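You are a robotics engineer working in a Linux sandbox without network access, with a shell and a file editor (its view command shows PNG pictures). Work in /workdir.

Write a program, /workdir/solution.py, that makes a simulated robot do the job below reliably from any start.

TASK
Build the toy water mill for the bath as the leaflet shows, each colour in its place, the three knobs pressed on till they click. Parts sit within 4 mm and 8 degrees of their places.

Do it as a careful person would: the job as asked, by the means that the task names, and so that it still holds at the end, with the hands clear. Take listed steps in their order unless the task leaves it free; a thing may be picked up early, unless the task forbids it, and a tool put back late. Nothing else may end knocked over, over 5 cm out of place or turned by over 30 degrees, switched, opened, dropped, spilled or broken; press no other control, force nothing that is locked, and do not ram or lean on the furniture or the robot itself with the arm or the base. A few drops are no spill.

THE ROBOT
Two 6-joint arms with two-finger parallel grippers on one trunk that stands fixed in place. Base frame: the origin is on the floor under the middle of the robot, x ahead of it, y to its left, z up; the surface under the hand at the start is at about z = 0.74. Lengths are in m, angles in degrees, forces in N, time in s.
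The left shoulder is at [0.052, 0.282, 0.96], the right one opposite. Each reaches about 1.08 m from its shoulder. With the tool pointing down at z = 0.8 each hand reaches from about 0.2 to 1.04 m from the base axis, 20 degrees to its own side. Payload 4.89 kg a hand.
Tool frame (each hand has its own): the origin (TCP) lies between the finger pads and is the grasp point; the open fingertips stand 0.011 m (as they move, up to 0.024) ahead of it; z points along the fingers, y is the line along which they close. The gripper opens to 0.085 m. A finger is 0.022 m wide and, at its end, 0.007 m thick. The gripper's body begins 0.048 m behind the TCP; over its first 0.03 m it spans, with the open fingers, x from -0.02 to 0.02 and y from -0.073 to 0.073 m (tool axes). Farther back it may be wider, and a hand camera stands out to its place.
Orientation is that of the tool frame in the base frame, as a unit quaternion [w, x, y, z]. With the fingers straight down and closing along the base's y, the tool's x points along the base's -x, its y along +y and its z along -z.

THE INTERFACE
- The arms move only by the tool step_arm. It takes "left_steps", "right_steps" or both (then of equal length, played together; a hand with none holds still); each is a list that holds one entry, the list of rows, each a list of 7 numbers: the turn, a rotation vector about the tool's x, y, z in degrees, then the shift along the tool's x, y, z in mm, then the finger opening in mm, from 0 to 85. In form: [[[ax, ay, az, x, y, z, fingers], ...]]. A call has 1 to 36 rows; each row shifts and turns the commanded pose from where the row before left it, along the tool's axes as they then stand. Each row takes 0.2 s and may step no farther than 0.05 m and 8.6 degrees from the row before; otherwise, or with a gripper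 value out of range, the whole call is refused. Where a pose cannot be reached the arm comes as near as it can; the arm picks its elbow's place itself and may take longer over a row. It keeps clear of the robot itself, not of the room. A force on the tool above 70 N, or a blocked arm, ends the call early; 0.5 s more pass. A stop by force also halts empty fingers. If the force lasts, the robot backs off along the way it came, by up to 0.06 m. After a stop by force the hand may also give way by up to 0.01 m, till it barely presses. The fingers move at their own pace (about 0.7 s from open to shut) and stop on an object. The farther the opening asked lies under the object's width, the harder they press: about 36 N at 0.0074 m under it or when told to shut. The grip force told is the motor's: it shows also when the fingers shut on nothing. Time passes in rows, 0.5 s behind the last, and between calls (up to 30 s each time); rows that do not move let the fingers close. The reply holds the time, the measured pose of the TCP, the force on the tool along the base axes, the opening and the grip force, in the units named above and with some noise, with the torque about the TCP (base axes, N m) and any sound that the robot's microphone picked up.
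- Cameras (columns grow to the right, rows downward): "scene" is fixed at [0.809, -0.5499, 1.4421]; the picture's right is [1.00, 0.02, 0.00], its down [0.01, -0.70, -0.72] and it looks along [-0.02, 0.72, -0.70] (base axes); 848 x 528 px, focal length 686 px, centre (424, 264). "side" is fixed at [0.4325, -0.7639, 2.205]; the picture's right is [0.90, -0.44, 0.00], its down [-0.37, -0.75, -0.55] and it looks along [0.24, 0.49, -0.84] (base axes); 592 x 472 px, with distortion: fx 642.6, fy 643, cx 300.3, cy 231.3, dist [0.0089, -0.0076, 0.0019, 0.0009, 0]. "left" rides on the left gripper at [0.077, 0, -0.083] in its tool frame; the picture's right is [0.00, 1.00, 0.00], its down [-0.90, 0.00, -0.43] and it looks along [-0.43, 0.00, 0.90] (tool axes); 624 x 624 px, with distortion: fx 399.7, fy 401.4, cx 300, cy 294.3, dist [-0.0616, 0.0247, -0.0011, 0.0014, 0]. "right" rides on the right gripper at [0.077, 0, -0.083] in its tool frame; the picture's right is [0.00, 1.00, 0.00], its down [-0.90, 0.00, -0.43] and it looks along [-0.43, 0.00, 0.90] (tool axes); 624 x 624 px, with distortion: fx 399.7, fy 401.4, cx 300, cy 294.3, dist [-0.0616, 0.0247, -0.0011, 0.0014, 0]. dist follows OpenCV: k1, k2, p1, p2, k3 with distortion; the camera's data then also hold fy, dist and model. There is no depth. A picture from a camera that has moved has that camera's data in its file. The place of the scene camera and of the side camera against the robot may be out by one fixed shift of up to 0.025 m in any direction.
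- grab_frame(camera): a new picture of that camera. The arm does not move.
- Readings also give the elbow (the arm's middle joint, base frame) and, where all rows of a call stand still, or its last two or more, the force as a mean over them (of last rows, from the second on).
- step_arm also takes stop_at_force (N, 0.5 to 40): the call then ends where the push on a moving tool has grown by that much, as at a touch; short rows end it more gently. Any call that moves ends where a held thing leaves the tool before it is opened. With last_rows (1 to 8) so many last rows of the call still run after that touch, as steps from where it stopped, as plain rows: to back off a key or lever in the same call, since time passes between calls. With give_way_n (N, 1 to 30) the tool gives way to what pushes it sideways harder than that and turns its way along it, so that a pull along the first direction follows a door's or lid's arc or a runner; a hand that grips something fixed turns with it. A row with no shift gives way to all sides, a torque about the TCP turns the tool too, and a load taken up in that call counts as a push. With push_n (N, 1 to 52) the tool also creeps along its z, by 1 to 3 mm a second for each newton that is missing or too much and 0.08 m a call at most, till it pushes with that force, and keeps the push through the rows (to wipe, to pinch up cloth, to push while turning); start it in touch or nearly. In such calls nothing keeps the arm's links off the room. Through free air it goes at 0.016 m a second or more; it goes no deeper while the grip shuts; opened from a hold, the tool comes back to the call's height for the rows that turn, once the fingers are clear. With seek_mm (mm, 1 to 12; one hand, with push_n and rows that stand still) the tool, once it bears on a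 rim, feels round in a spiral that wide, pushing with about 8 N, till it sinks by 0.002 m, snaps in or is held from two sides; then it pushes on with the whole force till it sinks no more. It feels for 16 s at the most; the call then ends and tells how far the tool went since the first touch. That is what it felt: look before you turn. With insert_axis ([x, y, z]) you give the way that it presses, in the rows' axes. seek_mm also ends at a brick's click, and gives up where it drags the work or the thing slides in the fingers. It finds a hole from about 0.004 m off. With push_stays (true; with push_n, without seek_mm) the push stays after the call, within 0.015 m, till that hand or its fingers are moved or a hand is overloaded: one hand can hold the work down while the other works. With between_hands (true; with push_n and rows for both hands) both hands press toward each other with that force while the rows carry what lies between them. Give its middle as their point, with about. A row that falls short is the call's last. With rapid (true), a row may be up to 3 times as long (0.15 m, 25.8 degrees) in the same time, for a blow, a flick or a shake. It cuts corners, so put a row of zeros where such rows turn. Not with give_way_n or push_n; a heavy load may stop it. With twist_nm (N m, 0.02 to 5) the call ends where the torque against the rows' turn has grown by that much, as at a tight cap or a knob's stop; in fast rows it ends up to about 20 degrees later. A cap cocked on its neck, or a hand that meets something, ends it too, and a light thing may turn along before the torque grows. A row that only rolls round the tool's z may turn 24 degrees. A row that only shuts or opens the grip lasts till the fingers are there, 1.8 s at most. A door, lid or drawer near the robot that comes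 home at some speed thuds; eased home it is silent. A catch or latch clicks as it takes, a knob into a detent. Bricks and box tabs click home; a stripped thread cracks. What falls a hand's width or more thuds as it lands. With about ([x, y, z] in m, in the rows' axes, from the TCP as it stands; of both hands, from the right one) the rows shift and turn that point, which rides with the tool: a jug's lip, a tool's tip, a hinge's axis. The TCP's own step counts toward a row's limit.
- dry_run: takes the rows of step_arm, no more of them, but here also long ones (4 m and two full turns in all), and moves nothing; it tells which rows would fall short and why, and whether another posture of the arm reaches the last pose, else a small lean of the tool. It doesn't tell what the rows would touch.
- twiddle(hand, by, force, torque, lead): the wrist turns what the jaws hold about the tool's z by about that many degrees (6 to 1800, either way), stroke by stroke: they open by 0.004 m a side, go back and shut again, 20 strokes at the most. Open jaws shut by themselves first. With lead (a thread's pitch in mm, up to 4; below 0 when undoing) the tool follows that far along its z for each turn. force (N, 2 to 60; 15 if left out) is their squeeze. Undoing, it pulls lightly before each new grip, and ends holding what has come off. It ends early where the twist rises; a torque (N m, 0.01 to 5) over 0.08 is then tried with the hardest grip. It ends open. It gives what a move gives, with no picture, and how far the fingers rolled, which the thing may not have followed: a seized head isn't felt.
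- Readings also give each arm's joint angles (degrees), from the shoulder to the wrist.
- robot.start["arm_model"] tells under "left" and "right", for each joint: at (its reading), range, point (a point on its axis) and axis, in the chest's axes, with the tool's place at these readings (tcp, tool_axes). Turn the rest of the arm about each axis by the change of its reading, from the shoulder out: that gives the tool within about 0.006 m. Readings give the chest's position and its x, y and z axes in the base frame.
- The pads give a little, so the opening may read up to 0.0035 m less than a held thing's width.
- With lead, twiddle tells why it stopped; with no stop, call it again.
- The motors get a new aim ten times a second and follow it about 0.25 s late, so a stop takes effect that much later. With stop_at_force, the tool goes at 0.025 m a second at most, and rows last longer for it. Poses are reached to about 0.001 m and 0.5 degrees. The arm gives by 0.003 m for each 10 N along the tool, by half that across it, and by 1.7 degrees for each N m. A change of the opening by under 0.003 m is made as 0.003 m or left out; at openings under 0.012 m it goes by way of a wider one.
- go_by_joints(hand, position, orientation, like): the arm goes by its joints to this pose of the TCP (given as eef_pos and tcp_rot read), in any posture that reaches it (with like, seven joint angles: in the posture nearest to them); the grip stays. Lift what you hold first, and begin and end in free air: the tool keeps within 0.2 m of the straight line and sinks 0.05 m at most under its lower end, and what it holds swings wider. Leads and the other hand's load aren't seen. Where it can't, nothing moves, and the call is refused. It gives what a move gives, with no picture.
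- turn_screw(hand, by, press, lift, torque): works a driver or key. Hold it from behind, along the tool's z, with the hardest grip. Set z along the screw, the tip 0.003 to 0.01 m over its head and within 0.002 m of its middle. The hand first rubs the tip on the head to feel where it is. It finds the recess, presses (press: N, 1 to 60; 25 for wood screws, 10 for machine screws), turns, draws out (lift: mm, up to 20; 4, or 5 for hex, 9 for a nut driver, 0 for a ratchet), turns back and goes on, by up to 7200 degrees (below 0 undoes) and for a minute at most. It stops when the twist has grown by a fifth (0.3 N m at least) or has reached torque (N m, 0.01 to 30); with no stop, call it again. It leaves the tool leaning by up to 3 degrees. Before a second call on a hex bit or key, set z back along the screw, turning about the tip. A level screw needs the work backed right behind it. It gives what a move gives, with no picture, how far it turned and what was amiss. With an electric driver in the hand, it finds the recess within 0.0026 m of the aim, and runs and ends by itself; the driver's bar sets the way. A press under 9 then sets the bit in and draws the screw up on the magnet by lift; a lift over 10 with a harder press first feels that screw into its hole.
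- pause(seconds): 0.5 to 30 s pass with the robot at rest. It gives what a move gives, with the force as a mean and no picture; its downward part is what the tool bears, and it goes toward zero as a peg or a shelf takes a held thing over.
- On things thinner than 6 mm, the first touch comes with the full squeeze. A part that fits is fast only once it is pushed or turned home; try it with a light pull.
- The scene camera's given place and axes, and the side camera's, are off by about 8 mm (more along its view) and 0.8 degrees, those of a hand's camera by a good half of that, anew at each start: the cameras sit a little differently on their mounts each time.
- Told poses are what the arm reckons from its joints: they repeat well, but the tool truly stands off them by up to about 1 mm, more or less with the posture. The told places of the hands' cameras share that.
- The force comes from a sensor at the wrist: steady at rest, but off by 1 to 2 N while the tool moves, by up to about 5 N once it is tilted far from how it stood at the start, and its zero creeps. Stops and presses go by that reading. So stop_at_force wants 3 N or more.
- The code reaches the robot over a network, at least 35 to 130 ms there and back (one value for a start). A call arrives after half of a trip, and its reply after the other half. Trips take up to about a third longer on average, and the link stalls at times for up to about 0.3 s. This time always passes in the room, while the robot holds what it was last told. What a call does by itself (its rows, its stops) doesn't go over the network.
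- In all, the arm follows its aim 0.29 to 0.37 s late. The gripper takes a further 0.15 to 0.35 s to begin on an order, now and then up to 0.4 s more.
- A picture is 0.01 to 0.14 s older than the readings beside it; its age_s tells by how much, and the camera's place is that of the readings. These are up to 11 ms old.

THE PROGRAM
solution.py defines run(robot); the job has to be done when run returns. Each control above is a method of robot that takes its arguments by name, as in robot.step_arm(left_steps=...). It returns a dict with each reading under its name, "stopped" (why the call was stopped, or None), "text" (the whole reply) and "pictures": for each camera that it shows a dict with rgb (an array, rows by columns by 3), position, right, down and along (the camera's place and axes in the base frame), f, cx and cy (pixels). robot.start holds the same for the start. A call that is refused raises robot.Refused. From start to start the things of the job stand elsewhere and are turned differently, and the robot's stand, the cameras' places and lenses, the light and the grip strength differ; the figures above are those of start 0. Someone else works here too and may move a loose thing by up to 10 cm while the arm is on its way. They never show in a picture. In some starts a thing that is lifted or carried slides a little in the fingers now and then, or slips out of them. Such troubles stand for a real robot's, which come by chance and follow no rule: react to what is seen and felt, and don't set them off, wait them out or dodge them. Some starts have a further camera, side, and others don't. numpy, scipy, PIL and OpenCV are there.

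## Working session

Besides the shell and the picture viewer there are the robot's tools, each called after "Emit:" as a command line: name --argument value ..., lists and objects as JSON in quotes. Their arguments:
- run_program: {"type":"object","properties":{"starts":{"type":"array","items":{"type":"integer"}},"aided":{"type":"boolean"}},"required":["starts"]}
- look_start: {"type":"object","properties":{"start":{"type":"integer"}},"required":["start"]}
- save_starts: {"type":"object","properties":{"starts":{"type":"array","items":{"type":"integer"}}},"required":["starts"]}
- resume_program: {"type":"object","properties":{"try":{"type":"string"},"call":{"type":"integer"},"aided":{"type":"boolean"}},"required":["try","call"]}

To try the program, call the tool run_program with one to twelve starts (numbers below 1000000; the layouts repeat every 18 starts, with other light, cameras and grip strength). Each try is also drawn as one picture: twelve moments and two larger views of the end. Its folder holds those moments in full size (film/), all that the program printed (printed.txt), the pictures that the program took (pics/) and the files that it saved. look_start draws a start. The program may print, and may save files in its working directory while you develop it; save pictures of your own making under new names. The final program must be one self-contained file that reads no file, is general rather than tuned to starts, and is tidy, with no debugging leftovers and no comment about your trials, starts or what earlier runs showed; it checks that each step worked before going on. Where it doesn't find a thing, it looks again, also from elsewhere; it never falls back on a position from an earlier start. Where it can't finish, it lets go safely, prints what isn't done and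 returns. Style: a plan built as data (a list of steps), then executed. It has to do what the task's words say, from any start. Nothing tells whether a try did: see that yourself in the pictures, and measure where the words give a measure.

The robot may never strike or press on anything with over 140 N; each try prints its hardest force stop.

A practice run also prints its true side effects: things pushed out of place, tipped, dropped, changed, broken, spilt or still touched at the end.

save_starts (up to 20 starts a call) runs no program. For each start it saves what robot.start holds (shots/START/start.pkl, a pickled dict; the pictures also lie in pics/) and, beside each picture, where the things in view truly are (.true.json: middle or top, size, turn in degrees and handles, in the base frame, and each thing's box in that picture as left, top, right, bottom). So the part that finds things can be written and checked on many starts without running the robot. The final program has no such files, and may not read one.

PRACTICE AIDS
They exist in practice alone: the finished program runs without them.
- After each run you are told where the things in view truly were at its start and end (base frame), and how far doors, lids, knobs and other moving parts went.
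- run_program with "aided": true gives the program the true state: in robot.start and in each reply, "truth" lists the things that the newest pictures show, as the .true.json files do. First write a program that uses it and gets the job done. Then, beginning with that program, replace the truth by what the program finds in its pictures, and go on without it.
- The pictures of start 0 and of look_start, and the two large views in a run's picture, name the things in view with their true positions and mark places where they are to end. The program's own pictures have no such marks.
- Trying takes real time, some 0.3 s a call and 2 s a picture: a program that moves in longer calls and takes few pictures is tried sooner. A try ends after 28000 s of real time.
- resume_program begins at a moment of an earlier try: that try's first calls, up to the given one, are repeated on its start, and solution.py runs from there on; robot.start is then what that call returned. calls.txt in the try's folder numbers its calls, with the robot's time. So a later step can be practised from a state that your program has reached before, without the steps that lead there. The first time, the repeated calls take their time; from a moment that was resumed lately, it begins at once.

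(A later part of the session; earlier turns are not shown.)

```bash
cd /workdir; cat src/70_job.py
```

```text
# ---------------------------------------------------------------------------------------------
# What is known of the parts.
# ---------------------------------------------------------------------------------------------

# How far a pose may be off, as three shifts and three turns: of a part that has stayed where it was,
# of one at its place in the mill, and of one that lies steady or has slid in the fingers (tool axes).
UNMOVED, SEATED = (0.8, 0.8, 0.3, 0.1, 0.1, 0.5), (1.5, 1.5, 1.5, 1.5, 1.5, 1.5)
STEADY, SLID = (0.7, 0.3, 0.7, 0.5, 0.7, 0.5), (1.5, 0.3, 2, 0.5, 4, 0.5)


class World:
    """The parts, loose or built in, and their poses; a lost part has none."""

    def __init__(self):
        self.leaflet, self.base = Part("leaflet"), Part("base")
        self.loose = [Part(kind) for kind in KINDS for step in PLAN if step.kind == kind]
        self.built = {"base": self.base}

    @property
    def known(self):
        return [part for part in [self.leaflet, *self.built.values(), *self.loose] if part.pose is not None]

    @property
    def lost(self):
        return [part for part in self.loose if part.pose is None]

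    def terrain(self, without=None, floor=TRAVEL_FLOOR):
        return Terrain([part for part in self.known if part is not without], floor)

    def follow(self, part, views, freedom=ON_TABLE):
        """Updates a part's pose from the pictures; tells whether it is still about there."""
        fit = fit_part(part, part.settled(part.pose), views, self.known, freedom, (14, 7, 3, 2.5))
        there = confirmed(part, fit, views, self.known)
        if there:
            part.pose = fit.pose
        return there

    def follow_base(self, views):
        """Updates the pose of the base, with all that stands on it."""
        base, old = self.base, self.base.pose
        if old is None:
            pose = self.search_base(views)
            base.pose = max(pose, turned_round(base, pose), key=lambda pose: buoy_peg_relief(pose, views))
            return
        fit = fit_part(base, base.laid(old), views, self.known, ON_TABLE, (14, 7, 3, 2.5))
        if fit.expected < 20:
            return
        if fit.support < 0.55 or not confirmed(base, fit, views, self.known):
            pose = self.search_base(views)
            pose = max(pose, turned_round(base, pose), key=lambda pose: pose[:, 0] @ old[:, 0])
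        elif mismatch(base.shape, fit.pose, old) < 3.5:
            pose = fit_part(base, base.laid(old), views, self.known, UNMOVED, (5, 2.5)).pose
        else:
            pose = fit.pose
        for part in self.built.values():
            part.pose = pose @ inverse(old) @ part.pose

    def search_base(self, views):
        fit = find(self.base, views, [part for part in self.known if part not in self.built.values()])
        if fit is None:
            raise Mishap("the base isn't seen")
        return fit.pose

    def search(self, part, views, fallen):
        """Looks for a lost part in the pictures; tells whether it was found."""
        part.pose = None
        places = [self.place_of(step) for step in PLAN if step.kind == part.kind and self.is_open(step)]
        fit = find(part, views, self.known, fallen, places)
        part.pose = fit and fit.pose
        return fit is not None

    def is_open(self, step):
        return step.name not in self.built and all(name in self.built for name in step.on)

    def place_of(self, step, views=()):
        """Where the step's part belongs, going by the parts that take it as the pictures show them."""
        place = self.base.pose @ shift(*step.place)
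        spots, offsets = [], []
        for name in step.on:
            support = self.built[name]
            nominal = self.base.pose @ shift(*PLACES[name])
            spot = apply(nominal, (0, 0, support.mesh.high[2])) if support.shape.turned else place[:3, 3]
            if views and support is not self.base:
                freedom = 1, 1, 0.2, 0.3, 0.3, 0.3
                support.pose = fit_part(support, support.pose, views, self.known, freedom, (6, 3, 2.5)).pose
            twin = min(support.pose @ support.shape.twins, key=lambda pose: norm((pose - nominal)[:3, :3].ravel()))
            spots.append(spot)
            offsets.append((apply(twin @ inverse(nominal), spot) - spot) * [1, 1, 0])
        centre, offset = np.mean(spots, 0), np.mean(offsets, 0)
        levers = (spots - centre) * [1, 1, 0]
        yaw = np.degrees(np.cross(levers, offsets)[:, 2].sum() / (np.sum(levers ** 2) + 1))
        return moved(place, np.r_[offset, yaw * Z], centre)

    def seen_in_place(self, step, views):
        """Whether the pictures show the step's part at its place."""
        part, place = self.built[step.name], self.place_of(step)
        axis, spins = np.array(part.shape.axis), range(0, 90, 15) if part.shape.spins else [0]
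        freedom = SEATED + 10 * part.shape.spins * np.r_[0, 0, 0, axis]
        fits = [fit_part(part, place @ turn(axis, spin), views, self.known, freedom, (8, 4, 2.5), place[:3, :3])
                for spin in spins]
        fit = max(fits, key=lambda fit: fit.support * fit.count)
        there = fit.count >= 8 and fit.support > 0.35 and Part(part.kind, fit.pose).is_at(place)
        if there:
            part.pose = fit.pose
        return there

    def build_in(self, step, part):
        self.loose.remove(part)
        self.built[step.name] = part

    def take_back(self, step):
        part = self.built.pop(step.name)
        self.loose.append(part)
        part.pose = None


# ---------------------------------------------------------------------------------------------
# The job.
# ---------------------------------------------------------------------------------------------

def stance(x, y, z, yaw=0, lean=0):
    return shift(x, y, z) @ turn(Z, yaw) @ turn(Y, -lean) @ DOWN


# Tool poses and finger openings from which the hands' cameras see the kit, and then the table's far corners.
LOOKOUTS = {"left": [(stance(710, 170, 990), 85), (stance(810, 190, 1020, -25, 22), 45),
                     (stance(810, 390, 1020, 25, 22), 85), (stance(700, 430, 990), 45)],
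            "right": [(stance(700, -130, 990), 85), (stance(810, -150, 1020, -15, 22), 45),
                      (stance(800, -30, 1020, 30, 22), 85)]}
FAR_LOOKOUTS = {"left": [(stance(720, 620, 1000), 85), (stance(830, 560, 1010, 30, 25), 45),
                         (stance(900, 380, 1000, -90, 10), 85)],
                "right": [(stance(700, -400, 1000), 85), (stance(840, -340, 1010, -20, 25), 45),
                          (stance(900, -90, 1000, 90, 10), 85)]}
PARKING = {"left": stance(520, 500, 1040), "right": stance(520, -480, 1040)}
ATTEMPTS, REGRASPS = 8, 4
# Where to aim, from a part's place, on each try to lower it home.
NUDGES = [(0, 0), (0, 0), (1.5, 0), (-1.5, 0), (0, 1.5), (0, -1.5)]
HARDEST_PRESS = 52.0


@dataclass
class Hold:
    """A part in a hand, and its pose in the tool frame."""
    arm: Arm
    part: Part
    grip: Grip
    pose: np.ndarray

    def tool_for(self, pose):
        return pose @ inverse(self.pose)


def centred(pose, grip):
    """A part's pose in the tool frame once the pads have closed on it."""
    middle, across = apply(pose, grip.middle), pose[:3, :3] @ grip.across
    square = step_between(np.eye(4), swing(across, Y))[3:]
    return moved(pose, np.r_[0, -middle[1], 0, square], middle)


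class Builder:
    """Carries out the steps of the plan."""

    def __init__(self, robot):
        self.arms, self.world = [Arm(robot, side) for side in LOOKOUTS], World()
        self.troubles = Mishap, robot.Refused
        self.hold, self.calibrated, self.clicked, self.failed_tools = None, set(), set(), []

    # Moving

    def held_by(self, arm):
        return self.hold if self.hold and self.hold.arm is arm else None

    def cargo(self, arm, opening):
        """Points on the hand and on what it holds, in the tool frame."""
        points, hold = hand_points(round(opening)), self.held_by(arm)
        return np.vstack([points, apply(hold.pose, hold.part.mesh.surface(6)[0])]) if hold else points

    def terrain(self, arm):
        """What the hand has to keep clear of. A part is carried just over the tallest of the loose ones."""
        if not self.held_by(arm):
            return self.world.terrain()
        heights = [np.ptp(part.mesh.corners[:, 2]) for part in self.world.loose if part is not self.hold.part]
        return self.world.terrain(floor=TABLE + 12 + max(heights, default=30))

    def go(self, arm, waypoints, **options):
        """A move that has to come to its end."""
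        arrived = arm.move(waypoints, **options)
        self.check_hold(arm)
        if not arrived:
            raise Mishap(f"the {arm.side} hand was stopped on its way")

    def check_hold(self, arm):
        hold = self.held_by(arm)
        if hold and arm.width < arm.opening + 1.2:
            self.hold = None
            raise Mishap(f"the {hold.part.kind} slipped out of the fingers")

    def travel(self, arm, goal, opening=None):
        """Takes the hand through free air to as near over the goal as that allows, the other one out of its way."""
        for other in self.arms:
            if other is not arm:
                self.park(other)
        self.fly(arm, goal, opening)

    def park(self, arm):
        if norm((arm.aim - PARKING[arm.side])[:3, 3]) > 5:
            self.fly(arm, PARKING[arm.side], None)

    def fly(self, arm, goal, opening):
        self.lift(arm)
        terrain, cargo = self.terrain(arm), self.cargo(arm, max(arm.width, opening or 0))
        way = route(arm, terrain.clear_of(goal, cargo), terrain, cargo, low=bool(self.held_by(arm)))
        self.go(arm, way, stride=32, opening=opening)
        arm.trust_readings()

    def lift(self, arm):
        rise = self.terrain(arm).travel_rise(apply(arm.aim, self.cargo(arm, arm.width)))
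        if rise > 5:
            self.go(arm, [raised(arm.aim, rise * share) for share in (0.03, 0.08, 0.16, 0.3, 0.5, 0.75, 1)])

    def descend(self, arm, tool):
        """Squares the hand up over a pose and brings it straight down there, minding any touch."""
        over = raised(tool, max(arm.aim[2, 3] - tool[2, 3] - 5, 0))
        arrived = arm.move([over, tool], stop_at_force=6)
        self.check_hold(arm)
        if not arrived and arm.pose[2, 3] > tool[2, 3] + 2:
            self.failed_tools.append(tool)
            raise Mishap(f"the {arm.side} hand met something on its way down")
        if not arrived:
            self.go(arm, [raised(tool, arm.pose[2, 3] + 0.7 - tool[2, 3])])

    def feel_down(self, arm, tool):
        """Lowers the hand slowly till it touches, or to a little under the pose; gives how far over it that is."""
        arm.move([raised(tool, -2)], stride=1.5, stop_at_force=5)
        self.check_hold(arm)
        return arm.pose[2, 3] - tool[2, 3]

    # Seeing

    def look(self, arm):
        view, hold = arm.look(), self.held_by(arm)
        if hold:
            view.carried = Part(hold.part.kind, view.tool @ hold.pose)
        return view

    def look_from(self, lookouts):
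        """Takes pictures from the lookouts that can be reached; the first good ones calibrate each camera."""
        views = []
        for arm in self.arms:
            for pose, opening in lookouts[arm.side]:
                with suppress(Mishap):
                    self.travel(arm, pose, opening)
                    views.append(self.look(arm))
            own = [view for view in views if view.arm is arm]
            if own and arm not in self.calibrated:
                balance_colours(arm, own)
                if calibrate_mount(arm, own) > 0.5:
                    self.calibrated.add(arm)
        return views

    def inspect(self, point):
        """Close, slanting pictures of a point from three sides."""
        arms, views = self.arms if point[1] > -40 else self.arms[::-1], []
        for yaw in (0, 115, -115):
            for arm, lean in itertools.product(arms, (25, 12, 0)):
                pose = stance(*point, yaw, lean) @ shift(2 * (25 - lean), 0, -120)
                if arm.reaches(self.world.terrain().clear_of(pose, hand_points(85))):
                    with suppress(Mishap):
                        self.travel(arm, pose, 85)
                        views.append(self.look(arm))
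                        break
        return views

    def survey(self, first):
        """Looks over the table with both hands, and finds anew whatever isn't where it was."""
        world, views = self.world, self.look_from(LOOKOUTS)
        if len(self.calibrated) < len(self.arms):
            views += self.look_from(FAR_LOOKOUTS)
        if len(self.calibrated) < len(self.arms):
            raise Mishap("a hand's camera doesn't show its fingers clearly")
        if world.leaflet.pose is None:
            world.leaflet.pose = find_leaflet(world.leaflet, views)
        world.follow_base(views)
        for part in world.loose:
            if part.pose is not None and not world.follow(part, views):
                part.pose = None
        if first:
            for part in world.lost:
                world.search(part, views, fallen=False)
        for part in world.lost:
            self.track_down(part, views)
        if world.lost:
            views += self.look_from(FAR_LOOKOUTS) + self.inspect(world.base.middle)
        for part in world.lost:
            self.track_down(part, views)

    def track_down(self, part, views):
        """Finds a part that may have fallen, and looks at it closely to see how it lies."""
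        world = self.world
        if not world.search(part, views, fallen=True):
            return
        close = self.inspect(part.middle)
        if close and world.search(part, close, fallen=True):
            if part.shape is KNOB:
                part.pose = turned_by_hole(part, part.pose, close)
                part.pose = fit_part(part, part.pose, close, world.known, (3, 3, 3, 4, 4, 4)).pose
            part.pose = part.settled(part.pose)

    def follow_held(self, view):
        """Checks how the part lies in the fingers: as it did, or slid down."""
        part, others = view.carried, self.world.known

        def refit(drop, freedom):
            return fit_part(part, raised(part.pose, -drop), [view], others, freedom, (7, 3.5, 2.5), view.tool[:3, :3])

        steady = refit(0, STEADY)
        slid = max((refit(drop, SLID) for drop in (0, 3, 6, 9, 13)), key=lambda fit: fit.count)
        fit = slid if slid.count > 1.12 * steady.count + 3 else steady
        if fit.support > 0.35:
            part.pose, self.hold.pose = fit.pose, inverse(view.tool) @ fit.pose

    # Handling

    def take(self, part, carry):
        """Grasps a loose part."""
        world, arm, grasp, width = self.world, carry.arm, carry.grasp, carry.grasp.grip.width
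        planned = part.pose = part.pose @ carry.start_twin
        self.travel(arm, planned @ grasp.tool, width + 2 * TAKE_GAP)
        if not world.follow(part, [self.look(arm)]) or mismatch(part.shape, part.pose, planned) > 8:
            part.pose = None
            raise Mishap(f"the {part.kind} isn't where it was")
        self.descend(arm, part.settled(part.pose) @ grasp.tool)
        view = self.look(arm)
        world.follow(part, [view], (1.5, 1.5, 0.4, 0.1, 0.1, 1.5))
        held, part.pose = centred(inverse(view.tool) @ part.pose, grasp.grip), None
        arm.grip(width - 6.5)
        if abs(arm.width - width) > 3.5:
            self.failed_tools.append(arm.pose)
            arm.grip(width + 2 * TAKE_GAP)
            raise Mishap(f"the fingers missed the {part.kind}")
        self.hold = Hold(arm, part, grasp.grip, held)

    def release(self):
        hold, self.hold = self.hold, None
        hold.part.pose = hold.arm.pose @ hold.pose
        hold.arm.grip(hold.grip.width + 2 * RELEASE_GAP)

    def put_down(self, pose):
        """Sets the held part on the table."""
        hold, arm = self.hold, self.hold.arm
        self.travel(arm, hold.tool_for(pose))
        self.follow_held(self.look(arm))
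        self.descend(arm, raised(hold.tool_for(pose), 9))
        self.feel_down(arm, hold.tool_for(pose))
        self.release()
        self.lift(arm)

    def insert(self, step, twin):
        """Brings the held part to its place and lowers it till it sits."""
        world, hold, arm = self.world, self.hold, self.hold.arm

        def aim(views):
            self.follow_held(views[-1])
            world.follow_base(views)
            return hold.tool_for(world.place_of(step, views) @ twin)

        tool = hold.tool_for(world.place_of(step) @ twin)
        for _ in range(3):
            self.travel(arm, tool)
            overview = self.look(arm)
            expected, tool = tool, aim([overview])
            if norm((tool - expected)[:3, 3]) < 12:
                break
        depth = world.terrain().overlaps(apply(world.place_of(step), hold.part.mesh.surface(2)[0]), 4)[0]
        for nudge in NUDGES:
            self.descend(arm, raised(tool, depth + 10))
            arm.trust_readings()
            tool = aim([overview, self.look(arm)])
            aimed = shift(*nudge) @ tool
            self.go(arm, [raised(aimed, depth + 4)], stride=4)
            short = self.feel_down(arm, aimed)
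            if short < (4.5 if step.clicks else 2.5):
                return
            self.go(arm, [raised(arm.aim, depth + 10 - short)], stride=6)
        self.failed_tools.append(tool)
        raise Mishap(f"the {step.name} doesn't go into its place")

    def press(self, step):
        """Presses a knob down with shut fingertips, harder and harder, till it clicks."""
        world, knob = self.world, self.world.built[step.name]
        knob.pose = world.place_of(step)
        arm, tip = pressing_stance(self.arms, knob, world.terrain(knob))
        self.travel(arm, knob.pose @ tip, 0)
        world.follow_base([self.look(arm)])
        tool, clicks = knob.pose @ tip, arm.clicks
        self.descend(arm, raised(tool, 7))
        self.feel_down(arm, tool)
        touch = arm.aim
        for depth in range(5, 45, 5):
            if arm.clicks > clicks or arm.force[2] > HARDEST_PRESS:
                break
            arm.move([raised(touch, -depth)], stride=2.5)
        self.go(arm, [raised(touch, 8)], stride=5)
        if arm.clicks == clicks:
            raise Mishap(f"the {step.name} didn't click")
        self.clicked.add(step.name)

    def free_hand(self):
        """Sets down what the hand still holds, to be looked at anew."""
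        if self.hold:
            part, now = self.hold.part, self.hold.arm.pose @ self.hold.pose
            for spot in free_spots(self.world.terrain(), part.mesh.radius, 4):
                pose = part.laid(shift(*spot - apply(now, part.mesh.middle)) @ now)
                if self.hold.arm.reaches(self.hold.tool_for(pose)):
                    self.put_down(pose)
                    part.pose = None
                    return
            raise Mishap(f"there is no room to set the {part.kind} down")

    # The steps

    def choose(self, step):
        """The loose part to use for a step: the one that lies nearest to its place."""
        place = self.world.place_of(step)
        parts = [part for part in self.world.loose if part.kind == step.kind and part.pose is not None]
        if not parts:
            raise Mishap(f"no {step.kind} is found")
        return min(parts, key=lambda part: norm(part.middle - place[:3, 3]))

    def add(self, step):
        """Takes a part to its place, by way of the table if one grasp won't do, and lets it go there."""
        world, part = self.world, self.choose(step)
        for _ in range(REGRASPS):
            place = world.place_of(step)
            if part.is_at(place):
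                world.build_in(step, part)
                return
            part.pose = part.settled(part.pose)
            end = Stop(place, place)
            carry = Planner(self.arms, part, world.terrain(part), self.failed_tools).first_leg(end)
            self.take(part, carry)
            if carry.stop is end:
                break
            self.put_down(carry.stop.release @ carry.end_twin)
            part.pose = carry.stop.rest
        else:
            raise Mishap(f"the {part.kind} can't be turned the right way")
        clicks = carry.arm.clicks
        self.insert(step, carry.end_twin)
        self.release()
        world.build_in(step, part)
        if carry.arm.clicks > clicks:
            self.clicked.add(step.name)
        self.check(step, carry.arm)

    def check(self, step, arm):
        """Makes sure that a part is at its place now that the hand has left it."""
        self.lift(arm)
        views = [self.look(arm)]
        self.world.follow_base(views)
        if not self.world.seen_in_place(step, views):
            views += self.inspect(self.world.built[step.name].middle)
            if not self.world.seen_in_place(step, views):
                self.world.take_back(step)
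                raise Mishap(f"the {step.name} isn't seen at its place")

    def is_done(self, step):
        return step.name in self.world.built and (not step.clicks or step.name in self.clicked)

    def perform(self, step):
        if step.name not in self.world.built:
            self.add(step)
        if not self.is_done(step):
            self.press(step)

    def build(self):
        """Works through the plan. After any trouble it looks the table over and tries again."""
        in_doubt = True
        for step in PLAN:
            for _ in range(ATTEMPTS):
                try:
                    self.free_hand()
                    if in_doubt:
                        self.survey(first=self.world.base.pose is None)
                    in_doubt = False
                    self.perform(step)
                    break
                except self.troubles as trouble:
                    print(f"{step.name}: {trouble}")
                    in_doubt = True
            if step.name not in self.world.built:
                return

    def let_go(self):
        """Lowers what the hand still holds till it rests on something, and opens the fingers."""
        if self.hold:
            arm = self.hold.arm
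            arm.move([raised(arm.aim, TABLE - arm.aim[2, 3])], stop_at_force=5)
            self.release()

    def finish(self):
        for action in (self.free_hand, self.let_go, *(partial(self.park, arm) for arm in self.arms)):
            with suppress(*self.troubles):
                action()


def run(robot):
    builder = Builder(robot)
    try:
        builder.build()
    finally:
        builder.finish()
    missing = [step.name for step in PLAN if not builder.is_done(step)]
    print("Not done: " + ", ".join(missing) if missing else "The water mill is built.")
```

```bash
cd /workdir; cat src/50_arm.py src/60_planning.py; cat dev/h_log.py dev/rp.py
```

```text
# ---------------------------------------------------------------------------------------------
# An arm: its reach and its moves.
# ---------------------------------------------------------------------------------------------

class Chain:
    """An arm's kinematics, for many postures at once."""
    JOINTS = [0, 1, 3, 4, 5, 6]
    ELBOW, PITCH, ROLL = 2, 4, 5

    def __init__(self, start, side):
        model = start["arm_model"][side]
        chest = np.eye(4)
        chest[:3, :3], chest[:3, 3] = np.transpose(start["chest axes"]), 1000 * np.array(start["chest position"])
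        self.angles, self.ranges, points, axes = (np.array(model[key], float)[self.JOINTS]
                                                  for key in ("at", "range", "point", "axis"))
        self.points, self.axes = apply(chest, 1000 * points), unit(axes @ chest[:3, :3].T)
        self.tcp = apply(chest, 1000 * np.array(model["tcp"]))
        self.tool_axes = chest[:3, :3] @ np.transpose(model["tool_axes"])

    def forward(self, angles):
        """The TCP, the tool's axes, and each joint's point and axis."""
        spin, offset = np.tile(np.eye(3), (len(angles), 1, 1)), np.zeros((len(angles), 3))
        points, axes = [], []
        for point, axis, change in zip(self.points, self.axes, np.radians(angles - self.angles).T):
            points.append(spin @ point + offset)
            axes.append(spin @ axis)
            cross = np.cross(np.eye(3), axis)
            sine, cosine = np.sin(change)[:, None, None], np.cos(change)[:, None, None]
            spin = spin @ (np.eye(3) + sine * cross + (1 - cosine) * (cross @ cross))
            offset = points[-1] - spin @ point
        return spin @ self.tcp + offset, spin @ self.tool_axes, np.stack(points, 1), np.stack(axes, 1)

    def solve(self, poses):
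        """The joint angles for tool poses, and which poses are in easy reach."""
        lever = 300.0
        angles, active = np.tile(self.angles, (len(poses), 1)), np.arange(len(poses))
        for _ in range(22):
            tcp, tool_axes, points, axes = self.forward(angles[active])
            twist = Rotation.from_matrix(poses[active, :3, :3] @ tool_axes.transpose(0, 2, 1)).as_rotvec()
            error = np.c_[poses[active, :3, 3] - tcp, lever * twist]
            rates = np.concatenate([np.cross(axes, tcp[:, None] - points), lever * axes], -1)
            change = np.linalg.solve(rates @ rates.transpose(0, 2, 1) + 50 * np.eye(6), rates @ error[..., None])
            angles[active] += np.clip(np.degrees(change[..., 0]), -25, 25)
            angles[:, self.ELBOW] = np.maximum(angles[:, self.ELBOW], 8)
            active = active[norm(error) > 0.5]
            if not len(active):
                break
        easy = np.all((angles > self.ranges[:, 0] + 12) & (angles < self.ranges[:, 1] - 8), 1)
        easy &= np.abs(angles[:, self.PITCH] - 90) < 62
        easy[active] = False
        return angles, easy

    def wrist(self, angles):
        """Points along the middle of the forearm and the wrist."""
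        elbow, forearm_end, wrist = self.forward(angles)[2].transpose(1, 0, 2)[2:5]
        return np.stack([(elbow + forearm_end) / 2, forearm_end, wrist], 1)


def path(start, waypoints, stride, arc=8):
    """Poses at most a stride and an arc apart along straight legs; the wrist never winds round its far side."""
    poses = []
    for end in waypoints:
        first, last = (step_between(DOWN, pose) for pose in (start, end))
        count = int(np.ceil(max(norm(last[:3] - first[:3]) / stride, norm(last[3:] - first[3:]) / arc) - 1e-3))
        poses += [moved(DOWN, first + (last - first) * k / count) for k in range(1, count + 1)]
        start = end
    return np.array(poses or [start])


class Arm:
    """One arm with its hand and camera. The aim is the pose last commanded."""

    def __init__(self, robot, side):
        self.robot, self.side, self.chain = robot, side, Chain(robot.start, side)
        self.mount, self.gain = NOMINAL_MOUNT, np.ones(3, np.float32)
        self.clicks = 0
        self.read(robot.start)
        self.aim, self.opening = self.pose, 85.0

    def read(self, reply):
        w, *vector = reply[f"{self.side}_tcp_rot"]
        self.pose = shift(*1000 * np.array(reply[f"{self.side}_eef_pos"]))
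        self.pose[:3, :3] = Rotation.from_quat([*vector, w]).as_matrix()
        self.width = 1000 * reply[f"{self.side}_grip_width"]
        self.force = np.array(reply.get(f"{self.side}_mean force") or reply[f"{self.side}_wrist_force"])
        self.stopped = reply["stopped"]
        self.clicks += "snap" in reply["text"] or "click" in reply["text"]

    def move(self, waypoints, stride=35.0, opening=None, **options):
        """Goes through the waypoints and tells whether it came to their end."""
        self.opening = self.opening if opening is None else float(np.clip(opening, 0, 85))
        poses = path(self.aim, waypoints, stride)
        for first in range(0, len(poses), 33):
            leg = [self.aim, *poses[first:first + 33]]
            rows = [self.row(inverse(before) @ after) for before, after in zip(leg, leg[1:])]
            rows += [self.row(np.eye(4))] * 2 * (first + 33 >= len(poses))
            self.read(self.robot.step_arm(**{f"{self.side}_steps": [rows]}, **options))
            self.aim = leg[-1]
            miss = step_between(self.aim, self.pose)
            if self.stopped or norm(miss[:3]) > 42 or norm(miss[3:]) > 5:
                self.aim = nearest_on(leg, self.pose)
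                return False
        return True

    def row(self, step):
        step = step_between(np.eye(4), step)
        return [*step[3:].tolist(), *step[:3].tolist(), self.opening]

    def reaches(self, pose):
        return self.chain.solve(pose[None])[1][0]

    def grip(self, opening):
        self.opening = float(np.clip(opening, 0, 85))
        self.read(self.robot.step_arm(**{f"{self.side}_steps": [[self.row(np.eye(4))]]}))

    def trust_readings(self):
        """In free air the tool stands about where it was sent, so a lasting difference is the aim's fault."""
        miss = step_between(self.aim, self.pose)
        self.aim = moved(self.aim, miss * ramp(np.abs(miss), -1.5, 2))

    def look(self):
        picture = self.robot.grab_frame(camera=self.side)["pictures"][self.side]
        axes = np.transpose([picture["right"], picture["down"], picture["along"]])
        tool = self.pose.copy()
        tool[:3, :3] = Rotation.from_matrix(axes @ NOMINAL_MOUNT[:3, :3].T).as_matrix()
        return View(picture, tool, self, self.width)


def nearest_on(poses, pose):
    """The pose on a path that lies nearest to the given one."""
    fine = np.array([poses[0], *path(poses[0], poses, 0.25, 0.25)])
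    turns_off = norm((fine[:, :3, :3] - pose[:3, :3]).reshape(-1, 9))
    return fine[np.argmin(norm(fine[:, :3, 3] - pose[:3, 3]) + 30 * turns_off)]


# ---------------------------------------------------------------------------------------------
# Planning grasps and ways. Every part is approached and left straight from above.
# ---------------------------------------------------------------------------------------------

TRAVEL_FLOOR = TABLE + 118
TAKE_GAP, RELEASE_GAP, CLEARANCE = 6.0, 4.0, 1.2
# How far the fingertips may reach past the middle of a grip.
BITES = (16, 12, 9, 7, 5.5, 4, 2.5, 1, 0)


class Mishap(Exception):
    """Something didn't go as planned."""


class Terrain:
    """The tops of parts, as obstacles for whatever comes from above, and the least height for travel."""
    CORNER, CELLS, CELL = np.array([200.0, -800.0], np.float32), (550, 800), 2.0

    def __init__(self, parts, floor=TRAVEL_FLOOR):
        self.tops, self.floor = {0: np.zeros(self.CELLS, np.float32)}, floor
        for part in parts:
            points = apply(part.pose, part.mesh.surface(1.4)[0])
            np.maximum.at(self.tops[0].ravel(), self.cells(points), np.float32(points[:, 2]))

    def cells(self, points):
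        rows, columns = (np.clip(np.int32((points[..., k] - self.CORNER[k]) / self.CELL + 0.5), 0, self.CELLS[k] - 1)
                         for k in (0, 1))
        return rows * self.CELLS[1] + columns

    def top(self, cells, margin):
        if margin not in self.tops:
            size = 2 * round(margin / self.CELL) + 1
            form = cv2.MORPH_ELLIPSE if margin < 30 else cv2.MORPH_RECT
            self.tops[margin] = cv2.dilate(self.tops[0], cv2.getStructuringElement(form, (size, size)))
        return self.tops[margin].ravel()[cells]

    def overlaps(self, points, *margins):
        """How far each set of points has to rise to stand over all that lies within each margin of it."""
        cells = self.cells(points)
        return [(self.top(cells, margin) - points[..., 2]).max(-1) for margin in margins]

    def travel_rise(self, points):
        """How far each set of points has to rise to travel; below zero if it could go lower."""
        return np.maximum(self.overlaps(points, 20)[0] + 20, self.floor - points[..., 2].min(-1))

    def clear_of(self, pose, points):
        """The tool pose, raised till these points on the tool can travel."""
        return raised(pose, max(self.travel_rise(apply(pose, points)), 0))

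    def meets_arm(self, arm, angles):
        return self.overlaps(arm.chain.wrist(angles), 70)[0] > -70


@dataclass(frozen=True, eq=False)
class Grasp:
    """The tool's pose in a part's frame, for one of its grips."""
    grip: Grip
    tool: np.ndarray
    bite: float


@lru_cache(maxsize=None)
def grasps_of(shape):
    return [Grasp(grip, shift(*grip.middle) @ swing(Y, np.array(grip.across)) @ turn(Y, lean)
                  @ shift(z=bite - tip_reach(grip.width)), bite)
            for grip in shape.grips for lean in np.arange(-180, 180, 7.5) for bite in BITES]


def stance_costs(arm, part, tools, width, gap, terrain):
    """How awkward each tool pose is, with the fingers round the part; inf where it can't be taken up."""
    opening = round(width + 2 * gap)
    hand = hand_points(opening) + Z * (tip_reach(width) - tip_reach(opening))
    costs = np.full(len(tools), np.inf)
    upright = (tools[:, 2, 2] < -0.54) & (np.abs(tools[:, 2, 1]) < 0.35)
    unwound = np.einsum("nij,ij->n", tools[:, :3, :3], DOWN[:3, :3]) > -0.85
    live = np.flatnonzero(upright & unwound)
    live = live[apply_each(tools[live], hand[ConvexHull(hand).vertices])[..., 2].min(1) > TABLE + CLEARANCE]
    points = apply_each(tools[live], hand)
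    touching, *near = (overlap > -CLEARANCE for overlap in terrain.overlaps(points, 2, 4, 6, 10, 16))
    free = ~touching & (Terrain([part]).overlaps(points, 0)[0] < -CLEARANCE)
    live, points, near = live[free], points[free], np.array(near)[:, free]
    if not len(live):
        return costs
    cargo = apply(part.pose, part.mesh.surface(8)[0])
    rise = np.maximum(terrain.travel_rise(points), terrain.travel_rise(cargo)) + 15
    (low, easy), (high, easy_high) = arm.chain.solve(tools[live]), arm.chain.solve(raised(tools[live], rise))
    elbow, roll = np.minimum(low, high)[:, Chain.ELBOW], low[:, Chain.ROLL]
    lean = np.degrees(np.arcsin(-tools[live, 2, 0]))
    cost = np.array([1.5, 0.6, 0.3, 0.15]) @ near + ((lean - 5) / 25) ** 2 + (roll / 100) ** 2
    cost += (np.maximum(35 - elbow, 0) / 14) ** 2 + np.abs(np.degrees(tools[live, 2, 1])) / 2.5
    costs[live] = np.where(easy & easy_high & ~terrain.meets_arm(arm, low), cost, np.inf)
    return costs


def pressing_stance(arms, knob, terrain):
    """An arm, and the tool's pose in the knob's frame at which its shut fingertips touch the knob's top."""
    leans = np.arange(0, 25, 4).repeat(24)
    tips = np.array([shift(z=knob.mesh.high[2]) @ turn(Z, 15 * k) @ turn(Y, -lean) @ DOWN @ shift(z=-tip_reach(0))
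                     for k, lean in enumerate(leans)])
    costs = np.array([stance_costs(arm, knob, raised(knob.pose @ tips, 8), 0, 0, terrain) for arm in arms])
    costs += (leans / 6) ** 2
    if np.isinf(costs.min()):
        raise Mishap(f"no hand reaches the {knob.kind}'s top")
    side, k = np.unravel_index(costs.argmin(), costs.shape)
    return arms[side], tips[k]


@dataclass(eq=False)
class Stop:
    """Where a part is let go, and the pose at which it then comes to rest."""
    release: np.ndarray
    rest: np.ndarray
    effort: float = 0.0


@dataclass
class Carry:
    """A way to take a part from a pose to a stop with one grasp. The twins turn it at both ends."""
    cost: float
    arm: Arm = None
    grasp: Grasp = None
    start_twin: np.ndarray = None
    end_twin: np.ndarray = None
    stop: Stop = None


def tipped(shape, rest, other):
    """Poses, tipped on the table from one rest toward another, from which the part drops back into the first."""
    corners = shape.mesh.hull.points[shape.mesh.hull.vertices]
    toward = max(shape.twins[:, :3, :3] @ other[2, :3] @ rest[:3, :3].T, key=lambda up: up[2])
    axis, poses = np.cross(toward, Z), []
    for degrees in range(5, 85, 5):
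        pose = turn(unit(axis), degrees) @ rest
        lowest = min(corners, key=lambda corner: corner @ pose[2, :3])
        poses.append(shift(*apply(rest, lowest) * [1, 1, 0] - apply(pose, lowest)) @ pose)
    heights = [apply(pose, shape.mesh.mass_centre)[2] for pose in poses]
    safe = int(np.argmax(heights)) - 3
    return [poses[safe], poses[safe // 2]] if norm(axis) > 0.3 and safe > 1 else []


def free_spots(terrain, room, count):
    """Places on the table, well apart, with this much room around them; the handiest first."""
    spots = np.mgrid[660:880:15, -260:520:15, TABLE:TABLE + 1].reshape(3, -1).T
    cramped = sum(terrain.top(terrain.cells(spots), round(room + margin)) > 0 for margin in (12, 25, 40, 55, 90))
    awkward = norm((spots - [760, 30, TABLE]) * [2, 1, 0]) + 90 * cramped
    chosen = []
    for k in np.argsort(awkward):
        if cramped[k] < 5 and len(chosen) < count and all(norm(spots[k] - spot) > 100 for spot in chosen):
            chosen.append(spots[k])
    return chosen


class Planner:
    """Finds how to carry one part among the others, shunning the tool poses that have failed before."""

    def __init__(self, arms, part, terrain, failed):
        self.arms, self.part, self.terrain, self.failed, self.known = arms, part, terrain, failed, {}

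    def stances(self, arm, pose, gap):
        """For each grasp, the least cost of holding the part at this pose, and the twin that gives it."""
        key, shape = (arm.side, pose.tobytes(), gap), self.part.shape
            costs = []
            for grip, grasps in itertools.groupby(grasps_of(shape), lambda grasp: grasp.grip):
                tools = (pose @ shape.twins @ np.array([grasp.tool for grasp in grasps])[:, None]).reshape(-1, 4, 4)
                flat = stance_costs(arm, Part(self.part.kind, pose), tools, grip.width, gap, self.terrain)
                for failed in self.failed:
                    near = norm(tools[:, :3, 3] - failed[:3, 3]) < 30
                    flat += 8 * near * ramp(norm((tools - failed)[:, :3, :3].reshape(-1, 9)), 1.2, 0.2)
                costs.append(flat.reshape(-1, len(shape.twins)))
            costs = np.vstack(costs)
            self.known[key] = costs.min(1), shape.twins[costs.argmin(1)]

    def carry(self, start, stop, into_mill=False):
        """The best single grasp from a pose to a stop."""
        grasps, options = grasps_of(self.part.shape), [Carry(np.inf)]
        tools = np.array([grasp.tool for grasp in grasps])
        shallow = np.array([4 / (1 + grasp.bite / 2) for grasp in grasps])
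        for arm in self.arms:
            take, start_twins = self.stances(arm, start, TAKE_GAP)
            if np.isfinite(take.min()):
                leave, end_twins = self.stances(arm, stop.release, RELEASE_GAP if into_mill else TAKE_GAP)
                slanting = (stop.release @ end_twins @ tools)[:, 2, 2] > -0.78
                costs = take + leave + shallow + stop.effort + 10 * into_mill * slanting
                k = costs.argmin()
                options.append(Carry(costs[k], arm, grasps[k], start_twins[k], end_twins[k], stop))
        return min(options, key=lambda carry: carry.cost)

    def stopovers(self, spot, yaw, tumbled):
        """Ways to set the part down at a spot, to be grasped anew: upright or, if it has tumbled, in any way."""
        shape, stops = self.part.shape, []
        rests = shape.rests if tumbled else shape.rests[:1]
        for k, rest in enumerate(rests):
            leaning = [pose for other in rests[k + 1:] for pose in tipped(shape, rest, other)]
            for spin in (0, 90, 180, 270, 45, 225):
                there = shift(*spot) @ turn(Z, yaw + spin)
                if spin == 0 or not (shape.turned and abs(rest[2, 2]) > 0.99):
                    resting = there @ rest
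                    stops.append(Stop(resting, resting, 3))
                stops += [Stop(there @ pose, resting, 4 + angle(pose[2, :3], rest[2, :3]) / 12) for pose in leaning]
        return stops

    def first_leg(self, end):
        """The carry to begin with: to the end, or to a stopover from which the end is easier to reach."""
        start = self.part.pose
        best = self.carry(start, end, into_mill=True)
        cost, tumbled = best.cost, (start @ self.part.shape.twins)[:, 2, 2].max() < 0.98
        for spot in free_spots(self.terrain, self.part.mesh.radius, 3):
            if cost < (25 if best.stop is not end else 12):
                break
            stops = self.stopovers(spot, heading(end.rest[:, 0]), tumbled)
            rests = {id(stop.rest): stop.rest for stop in stops}
            onward = {key: self.carry(rest, end, into_mill=True).cost for key, rest in rests.items()}
            for key in 2 * [*rests] if tumbled else ():
                ways = [self.carry(rests[key], stop).cost + onward[id(stop.rest)] for stop in stops]
                onward[key] = min(onward[key], *ways)
            for stop in stops:
                first = self.carry(start, stop)
                if first.cost + onward[id(stop.rest)] < cost:
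                    best, cost = first, first.cost + onward[id(stop.rest)]
        if not np.isfinite(cost):
            raise Mishap(f"the {self.part.kind} can't be grasped where it lies")
        return best


def mileage(poses):
    """How far along a way each of its poses lies, counting turns too."""
    shifts = norm(np.diff(poses[:, :3, 3], axis=0))
    spins = norm(np.diff(poses[:, :3, :3], axis=0).reshape(-1, 9))
    return np.r_[0, np.cumsum(np.maximum(shifts, 150 * spins))]


def route(arm, goal, terrain, cargo, low):
    """A way from the arm's aim to a goal, clear for these points on the tool; if low, it hugs the terrain."""
    for back in (0, 80, 170):
        poses = np.array([arm.aim, *path(arm.aim, [shift(-back) @ arm.aim, shift(-back) @ goal, goal], 6, 2)])
        rises = terrain.travel_rise(apply_each(poses, cargo))
        rises[[0, -1]] = np.maximum(rises[[0, -1]], 0)
        heights = poses[:, 2, 3] + (rises if low else np.maximum(rises, 0))
        heights = np.minimum(np.maximum.accumulate(heights), np.maximum.accumulate(heights[::-1])[::-1])
        along = mileage(raised(poses, -poses[:, 2, 3]))
        poses[:, 2, 3] = (heights - 2 * np.abs(along - along[:, None])).max(1)
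        angles, easy = arm.chain.solve(poses)
        if easy[6:].all() and not terrain.meets_arm(arm, angles)[6:].any():
            _, kept = np.unique(mileage(poses) // 22, return_index=True)
            return [*poses[kept], poses[-1], goal]
    raise Mishap("no free way was found")
# development harness: logs everything to out.txt / log.pkl
import pickle, sys, time, traceback, builtins
np.set_printoptions(precision=2, suppress=True, linewidth=250)
_OUT = open('out.txt', 'w', buffering=1); _LOG = []; _S = dict(calls=0, truth=None, b=None, t=0, seen={})
def _p(*a): builtins.print(*a, file=_OUT)
def print(*a): builtins.print(*a); _p('PRINT', *a)
_NAMES={'water mill base':'base','long mill bridge':'long bridge','short mill bridge':'short bridge','mill spinner':'spinner','mill sieve':'sieve','toy buoy':'buoy'}
def _kind(t): return _NAMES.get(t['name']) or t['name'].replace(' mill','').replace(' paddle','')
def _true(kind, mid):
    th=[t for t in (_S['truth'] or []) if _kind(t)==kind]
    if not th: return ''
    t=min(th,key=lambda t:norm(np.array(t['centre'])*1000-mid)); return 'true-est %s tilt %s yaw %s'%(np.array(t['centre'])*1000-mid,t['tilt'],t['yaw'])
class _Robot:
    def __init__(s, r): s.r=r; s.start=r.start; s.Refused=r.Refused
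    def step_arm(s, **k):
        r=s.r.step_arm(**k); _S['calls']+=1; side='left' if 'left_steps' in k else 'right'; _S['t']=r['time_s']
        _LOG.append(('step',k,{a:b for a,b in r.items() if a not in ('pictures','truth')}))
        extra=[l for l in r['text'].split('\n') if not l.startswith(('time_s','left_','right_','chest','truth')) and 'joints allow' not in l]
        _p('  #%d t%.0f %s n%d %s'%(_S['calls'],r['time_s'],side[0],len(k[side+'_steps'][0]),k.get('stop_at_force','')),np.array(r[side+'_eef_pos'])*1000,'F',r.get(side+'_mean force') or r[side+'_wrist_force'],'w %.1f'%(1000*r[side+'_grip_width']),' '.join(extra)[:230].replace("the force on the tool changed by as much as was asked; the commanded pose now lies on the row's line, as far along as the tool got",'TOUCH'))
        return r
    def grab_frame(s, **k):
        r=s.r.grab_frame(**k); _S['calls']+=1; _S['truth']=r.get('truth')
        if isinstance(_S['truth'],dict): _S['truth']=_S['truth'].get('things')
        _LOG.append(('grab',k,{'pictures':{c:{a:(b if a!='rgb' else cv2.imencode('.png',b)[1]) for a,b in p.items()} for c,p in r['pictures'].items()},'truth':_S['truth']}))
        _p('  #%d LOOK'%_S['calls'],k['camera'],'pic',sum(l[0]=='grab' for l in _LOG)-1)
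        b=_S['b']
        for t in _S['truth'] or []:
            kd=_kind(t); ps=[p for p in b.world.known if p.kind==kd]
            if ps and not (b.hold and b.hold.part.kind==kd):
                d=min(norm(p.middle-np.array(t['centre'])*1000) for p in ps)
                if d>6 and _S['seen'].get(kd)!=round(d/5): _S['seen'][kd]=round(d/5); _p('    OFF',kd,'%.0f'%d,t['centre'],t['tilt'],t['yaw'])
        return r
_fh=Builder.follow_held
def _follow_held(self,view):
    p0=view.carried.pose; _depth[0]+=1; _fh(self,view); _depth[0]-=1; c=view.carried; d=step_between(p0,c.pose); d[:3]=c.middle-apply(p0,c.mesh.middle)
    f=_fit(c,c.pose,[view],self.world.known,STEADY,(2.5,)); _p('    SLID' if norm(d[:3])>2 or norm(d[3:])>2 else '    held',c.kind,'%d/%d'%(f.count,f.expected),'d',d,_true(c.kind,c.middle))
Builder.follow_held=_follow_held
_fit=fit_part; _depth=[0]
def fit_part(part,pose,views,others,freedom,*a):
    f=_fit(part,pose,views,others,freedom,*a)
    if not _depth[0]:
        mid=apply(f.pose,part.mesh.middle); d=step_between(pose,f.pose); d[:3]=mid-apply(pose,part.mesh.middle)
        _p('    fit',part.kind,'v%d'%len(views),'%d/%d'%(f.count,f.expected),'cov %.2f'%coverage(part,f.pose,views,others),'at',mid.round(1),'d',d,_true(part.kind,mid))
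    return f
_find=find
def find(part,views,*a):
    t=time.time(); _depth[0]+=1; f=_find(part,views,*a); _depth[0]-=1
    _p('    find',part.kind,f and ('%d/%d'%(f.count,f.expected),apply(f.pose,part.mesh.middle).round(1),f.pose[2,:3],_true(part.kind,apply(f.pose,part.mesh.middle))),'%.1fs'%(time.time()-t)); return f
_sip=World.seen_in_place
def _seen(self,step,views):
    _depth[0]+=1; r=_sip(self,step,views); _depth[0]-=1; p=self.built[step.name]; f=_fit(p,p.pose,views,self.known,STEADY,(2.5,)); pl=self.place_of(step)
    _p('    check',step.name,r,'v%d %d/%d'%(len(views),f.count,f.expected),'off',p.middle-apply(pl,p.mesh.middle),_true(p.kind,p.middle)); return r
World.seen_in_place=_seen
def _wrap(name,show=lambda *a,**k:''):
    f=getattr(Builder,name)
    def g(self,*a,**k):
        _S['b']=self; _p(name.upper(),show(*a,**k),'real %.0f'%(time.time()-_S['t0'])); return f(self,*a,**k)
    setattr(Builder,name,g)
_perf=Builder.perform
def _perform(self,step):
    if not self.hold:
        w=self.world
        _ST[_S['calls']]=dict(arms=[(a.mount,a.gain,a.aim,a.opening) for a in self.arms],loose=[(p.kind,p.pose) for p in w.loose],built={n:(p.kind,p.pose) for n,p in w.built.items()},leaflet=w.leaflet.pose,clicked=set(self.clicked),start={k:v for k,v in self.arms[0].robot.start.items() if k not in ('pictures','truth')})
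        pickle.dump(_ST,open('states.pkl','wb')); pickle.dump((self.arms[0].robot.start,_LOG),open('log.pkl','wb'))
    return _perf(self,step)
_ST={}; Builder.perform=_perform
def _lean(T): return '%.0f/%.0f'%(np.degrees(np.arcsin(-T[2,0])),wrapped(heading(T[:,1])-90))
_wrap('perform',lambda s:'%s call %d'%(s.name,_S['calls'])); _wrap('take',lambda p,c:'%s %s cost %.1f w %.0f bite %s %s>%s'%(p.kind,c.arm.side,c.cost,c.grasp.grip.width,c.grasp.bite,_lean(p.pose@c.start_twin@c.grasp.tool),_lean(c.stop.release@c.end_twin@c.grasp.tool)))
for _n in 'insert press release survey put_down inspect track_down'.split(): _wrap(_n)
_move=Arm.move
def _mv(self,w,*a,**k):
    ok=_move(self,w,*a,**k); _OUT.seek(_OUT.tell()-1); _p(' g-p',step_between(self.pose,w[-1])[:3].round(1)); return ok
Arm.move=_mv
_run=run
def run(robot):
    _S['t0']=time.time()
    try:
        if 'arm_model' not in robot.start or robot.start['time_s']>1:
            d,c=open('/workdir/dev/resume.txt').read().split(); st=pickle.load(open('/workdir/runs/%s/states.pkl'%d,'rb'))[int(c)]; _S['calls']=int(c)
            r=_Robot(robot); r.start={**st['start'],**{k:v for k,v in robot.start.items() if k!='arm_model'}}; _init=Builder.__init__; _sv=Builder.survey
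            def init(self,robot):
                _init(self,robot); self.calibrated=set(self.arms); w=self.world; self.clicked=st['clicked']
                for a,(a.mount,a.gain,a.aim,a.opening) in zip(self.arms,st['arms']): pass
                w.loose=[Part(*e) for e in st['loose']]; w.built={n:Part(*e) for n,e in st['built'].items()}; w.base=w.built['base']; w.leaflet.pose=st['leaflet']
            def sv(self,first): Builder.survey=_sv
            Builder.__init__=init; Builder.survey=sv; _run(r)
        else: _run(_Robot(robot))
    except Exception: _p(traceback.format_exc()); builtins.print(traceback.format_exc()[-700:])
    pickle.dump((robot.start,_LOG),open('log.pkl','wb')); builtins.print('real %.0f'%(time.time()-_S['t0']))
# replay helper: views of a logged run
from sv import *
class Run:
    def __init__(s,name):
        s.dir='/workdir/runs/'+[d for d in sorted(os.listdir('/workdir/runs')) if d.startswith(name)][0]
        s.start,s.log=pickle.load(open(s.dir+'/log.pkl','rb'))
        s.arms={k:Arm(NS(start=s.start),k) for k in ('left','right')}; s.V=[]; s.T=[]; s.at=[]
        for i,(kind,k,r) in enumerate(s.log):
            if kind=='step':
                for a in s.arms.values(): a.read(r)
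            elif kind=='grab':
                c=k['camera']; a=s.arms[c]; p=dict(r['pictures'][c]); p['rgb']=cv2.imdecode(p['rgb'],1)
                a.robot=NS(grab_frame=lambda camera,p=p:{'pictures':{camera:p}}); s.V.append(a.look()); s.T.append(r['truth']); s.at.append(i+1)
    def calib(s,groups=((0,1,2,3),(4,5,6))):
        for g in groups:
            vs=[s.V[i] for i in g]; balance_colours(vs[0].arm,vs); q=calibrate_mount(vs[0].arm,vs)
        return s
    def parts(s,i):
        o=[]
        for t in s.T[i] or []:
            k=kind_of(t['name'])
            if k in KINDS:
                p=Part(k); R=turn(Z,t['yaw']); p.pose=shift(*np.array(t['centre'])*1000)@R@shift(*-p.mesh.middle); p.tilt=t['tilt']; o.append(p)
        return o
    def img(s,i): return np.ascontiguousarray(s.V[i].rgb[...,::-1])
def draw(img,view,part,pose,others=(),col=(255,0,255),scale=1):
    pts,_=outline(part,pose,view,others)
    for u,v in view.project(apply(pose,pts)): cv2.circle(img,(int(((u+.5)*scale-.5)*16),int(((v+.5)*scale-.5)*16)),14,col,-1,cv2.LINE_AA,4)
    return img
def overlay(v,p,pose,others,box=None,scale=2):
    img=cv2.resize(np.uint8(np.clip(v.image[...,::-1],0,1)**0.6*255),None,fx=scale,fy=scale,interpolation=cv2.INTER_CUBIC)
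    pts,out=outline(p,pose,v,others); pts=apply(pose,pts); _,g,c=measure_edges(v,p.colour,pts,out@pose[:3,:3].T,2.5); px=v.project(pts)
    for (u,w),gg,cc in zip(px,g,c): cv2.circle(img,(int(((u+.5)*scale-.5)*16),int(((w+.5)*scale-.5)*16)),20,(0,255,0) if cc>.2 and abs(gg)<1.5 else (0,0,255) if cc>.2 else (255,0,255),-1,cv2.LINE_AA,4)
    if box is None:
        c=v.project(apply(pose,p.mesh.middle)).astype(int); box=(max(c[1]-150,0),max(c[0]-110,0),300,220)
    return img[box[0]*scale:(box[0]+box[2])*scale,box[1]*scale:(box[1]+box[3])*scale]
```

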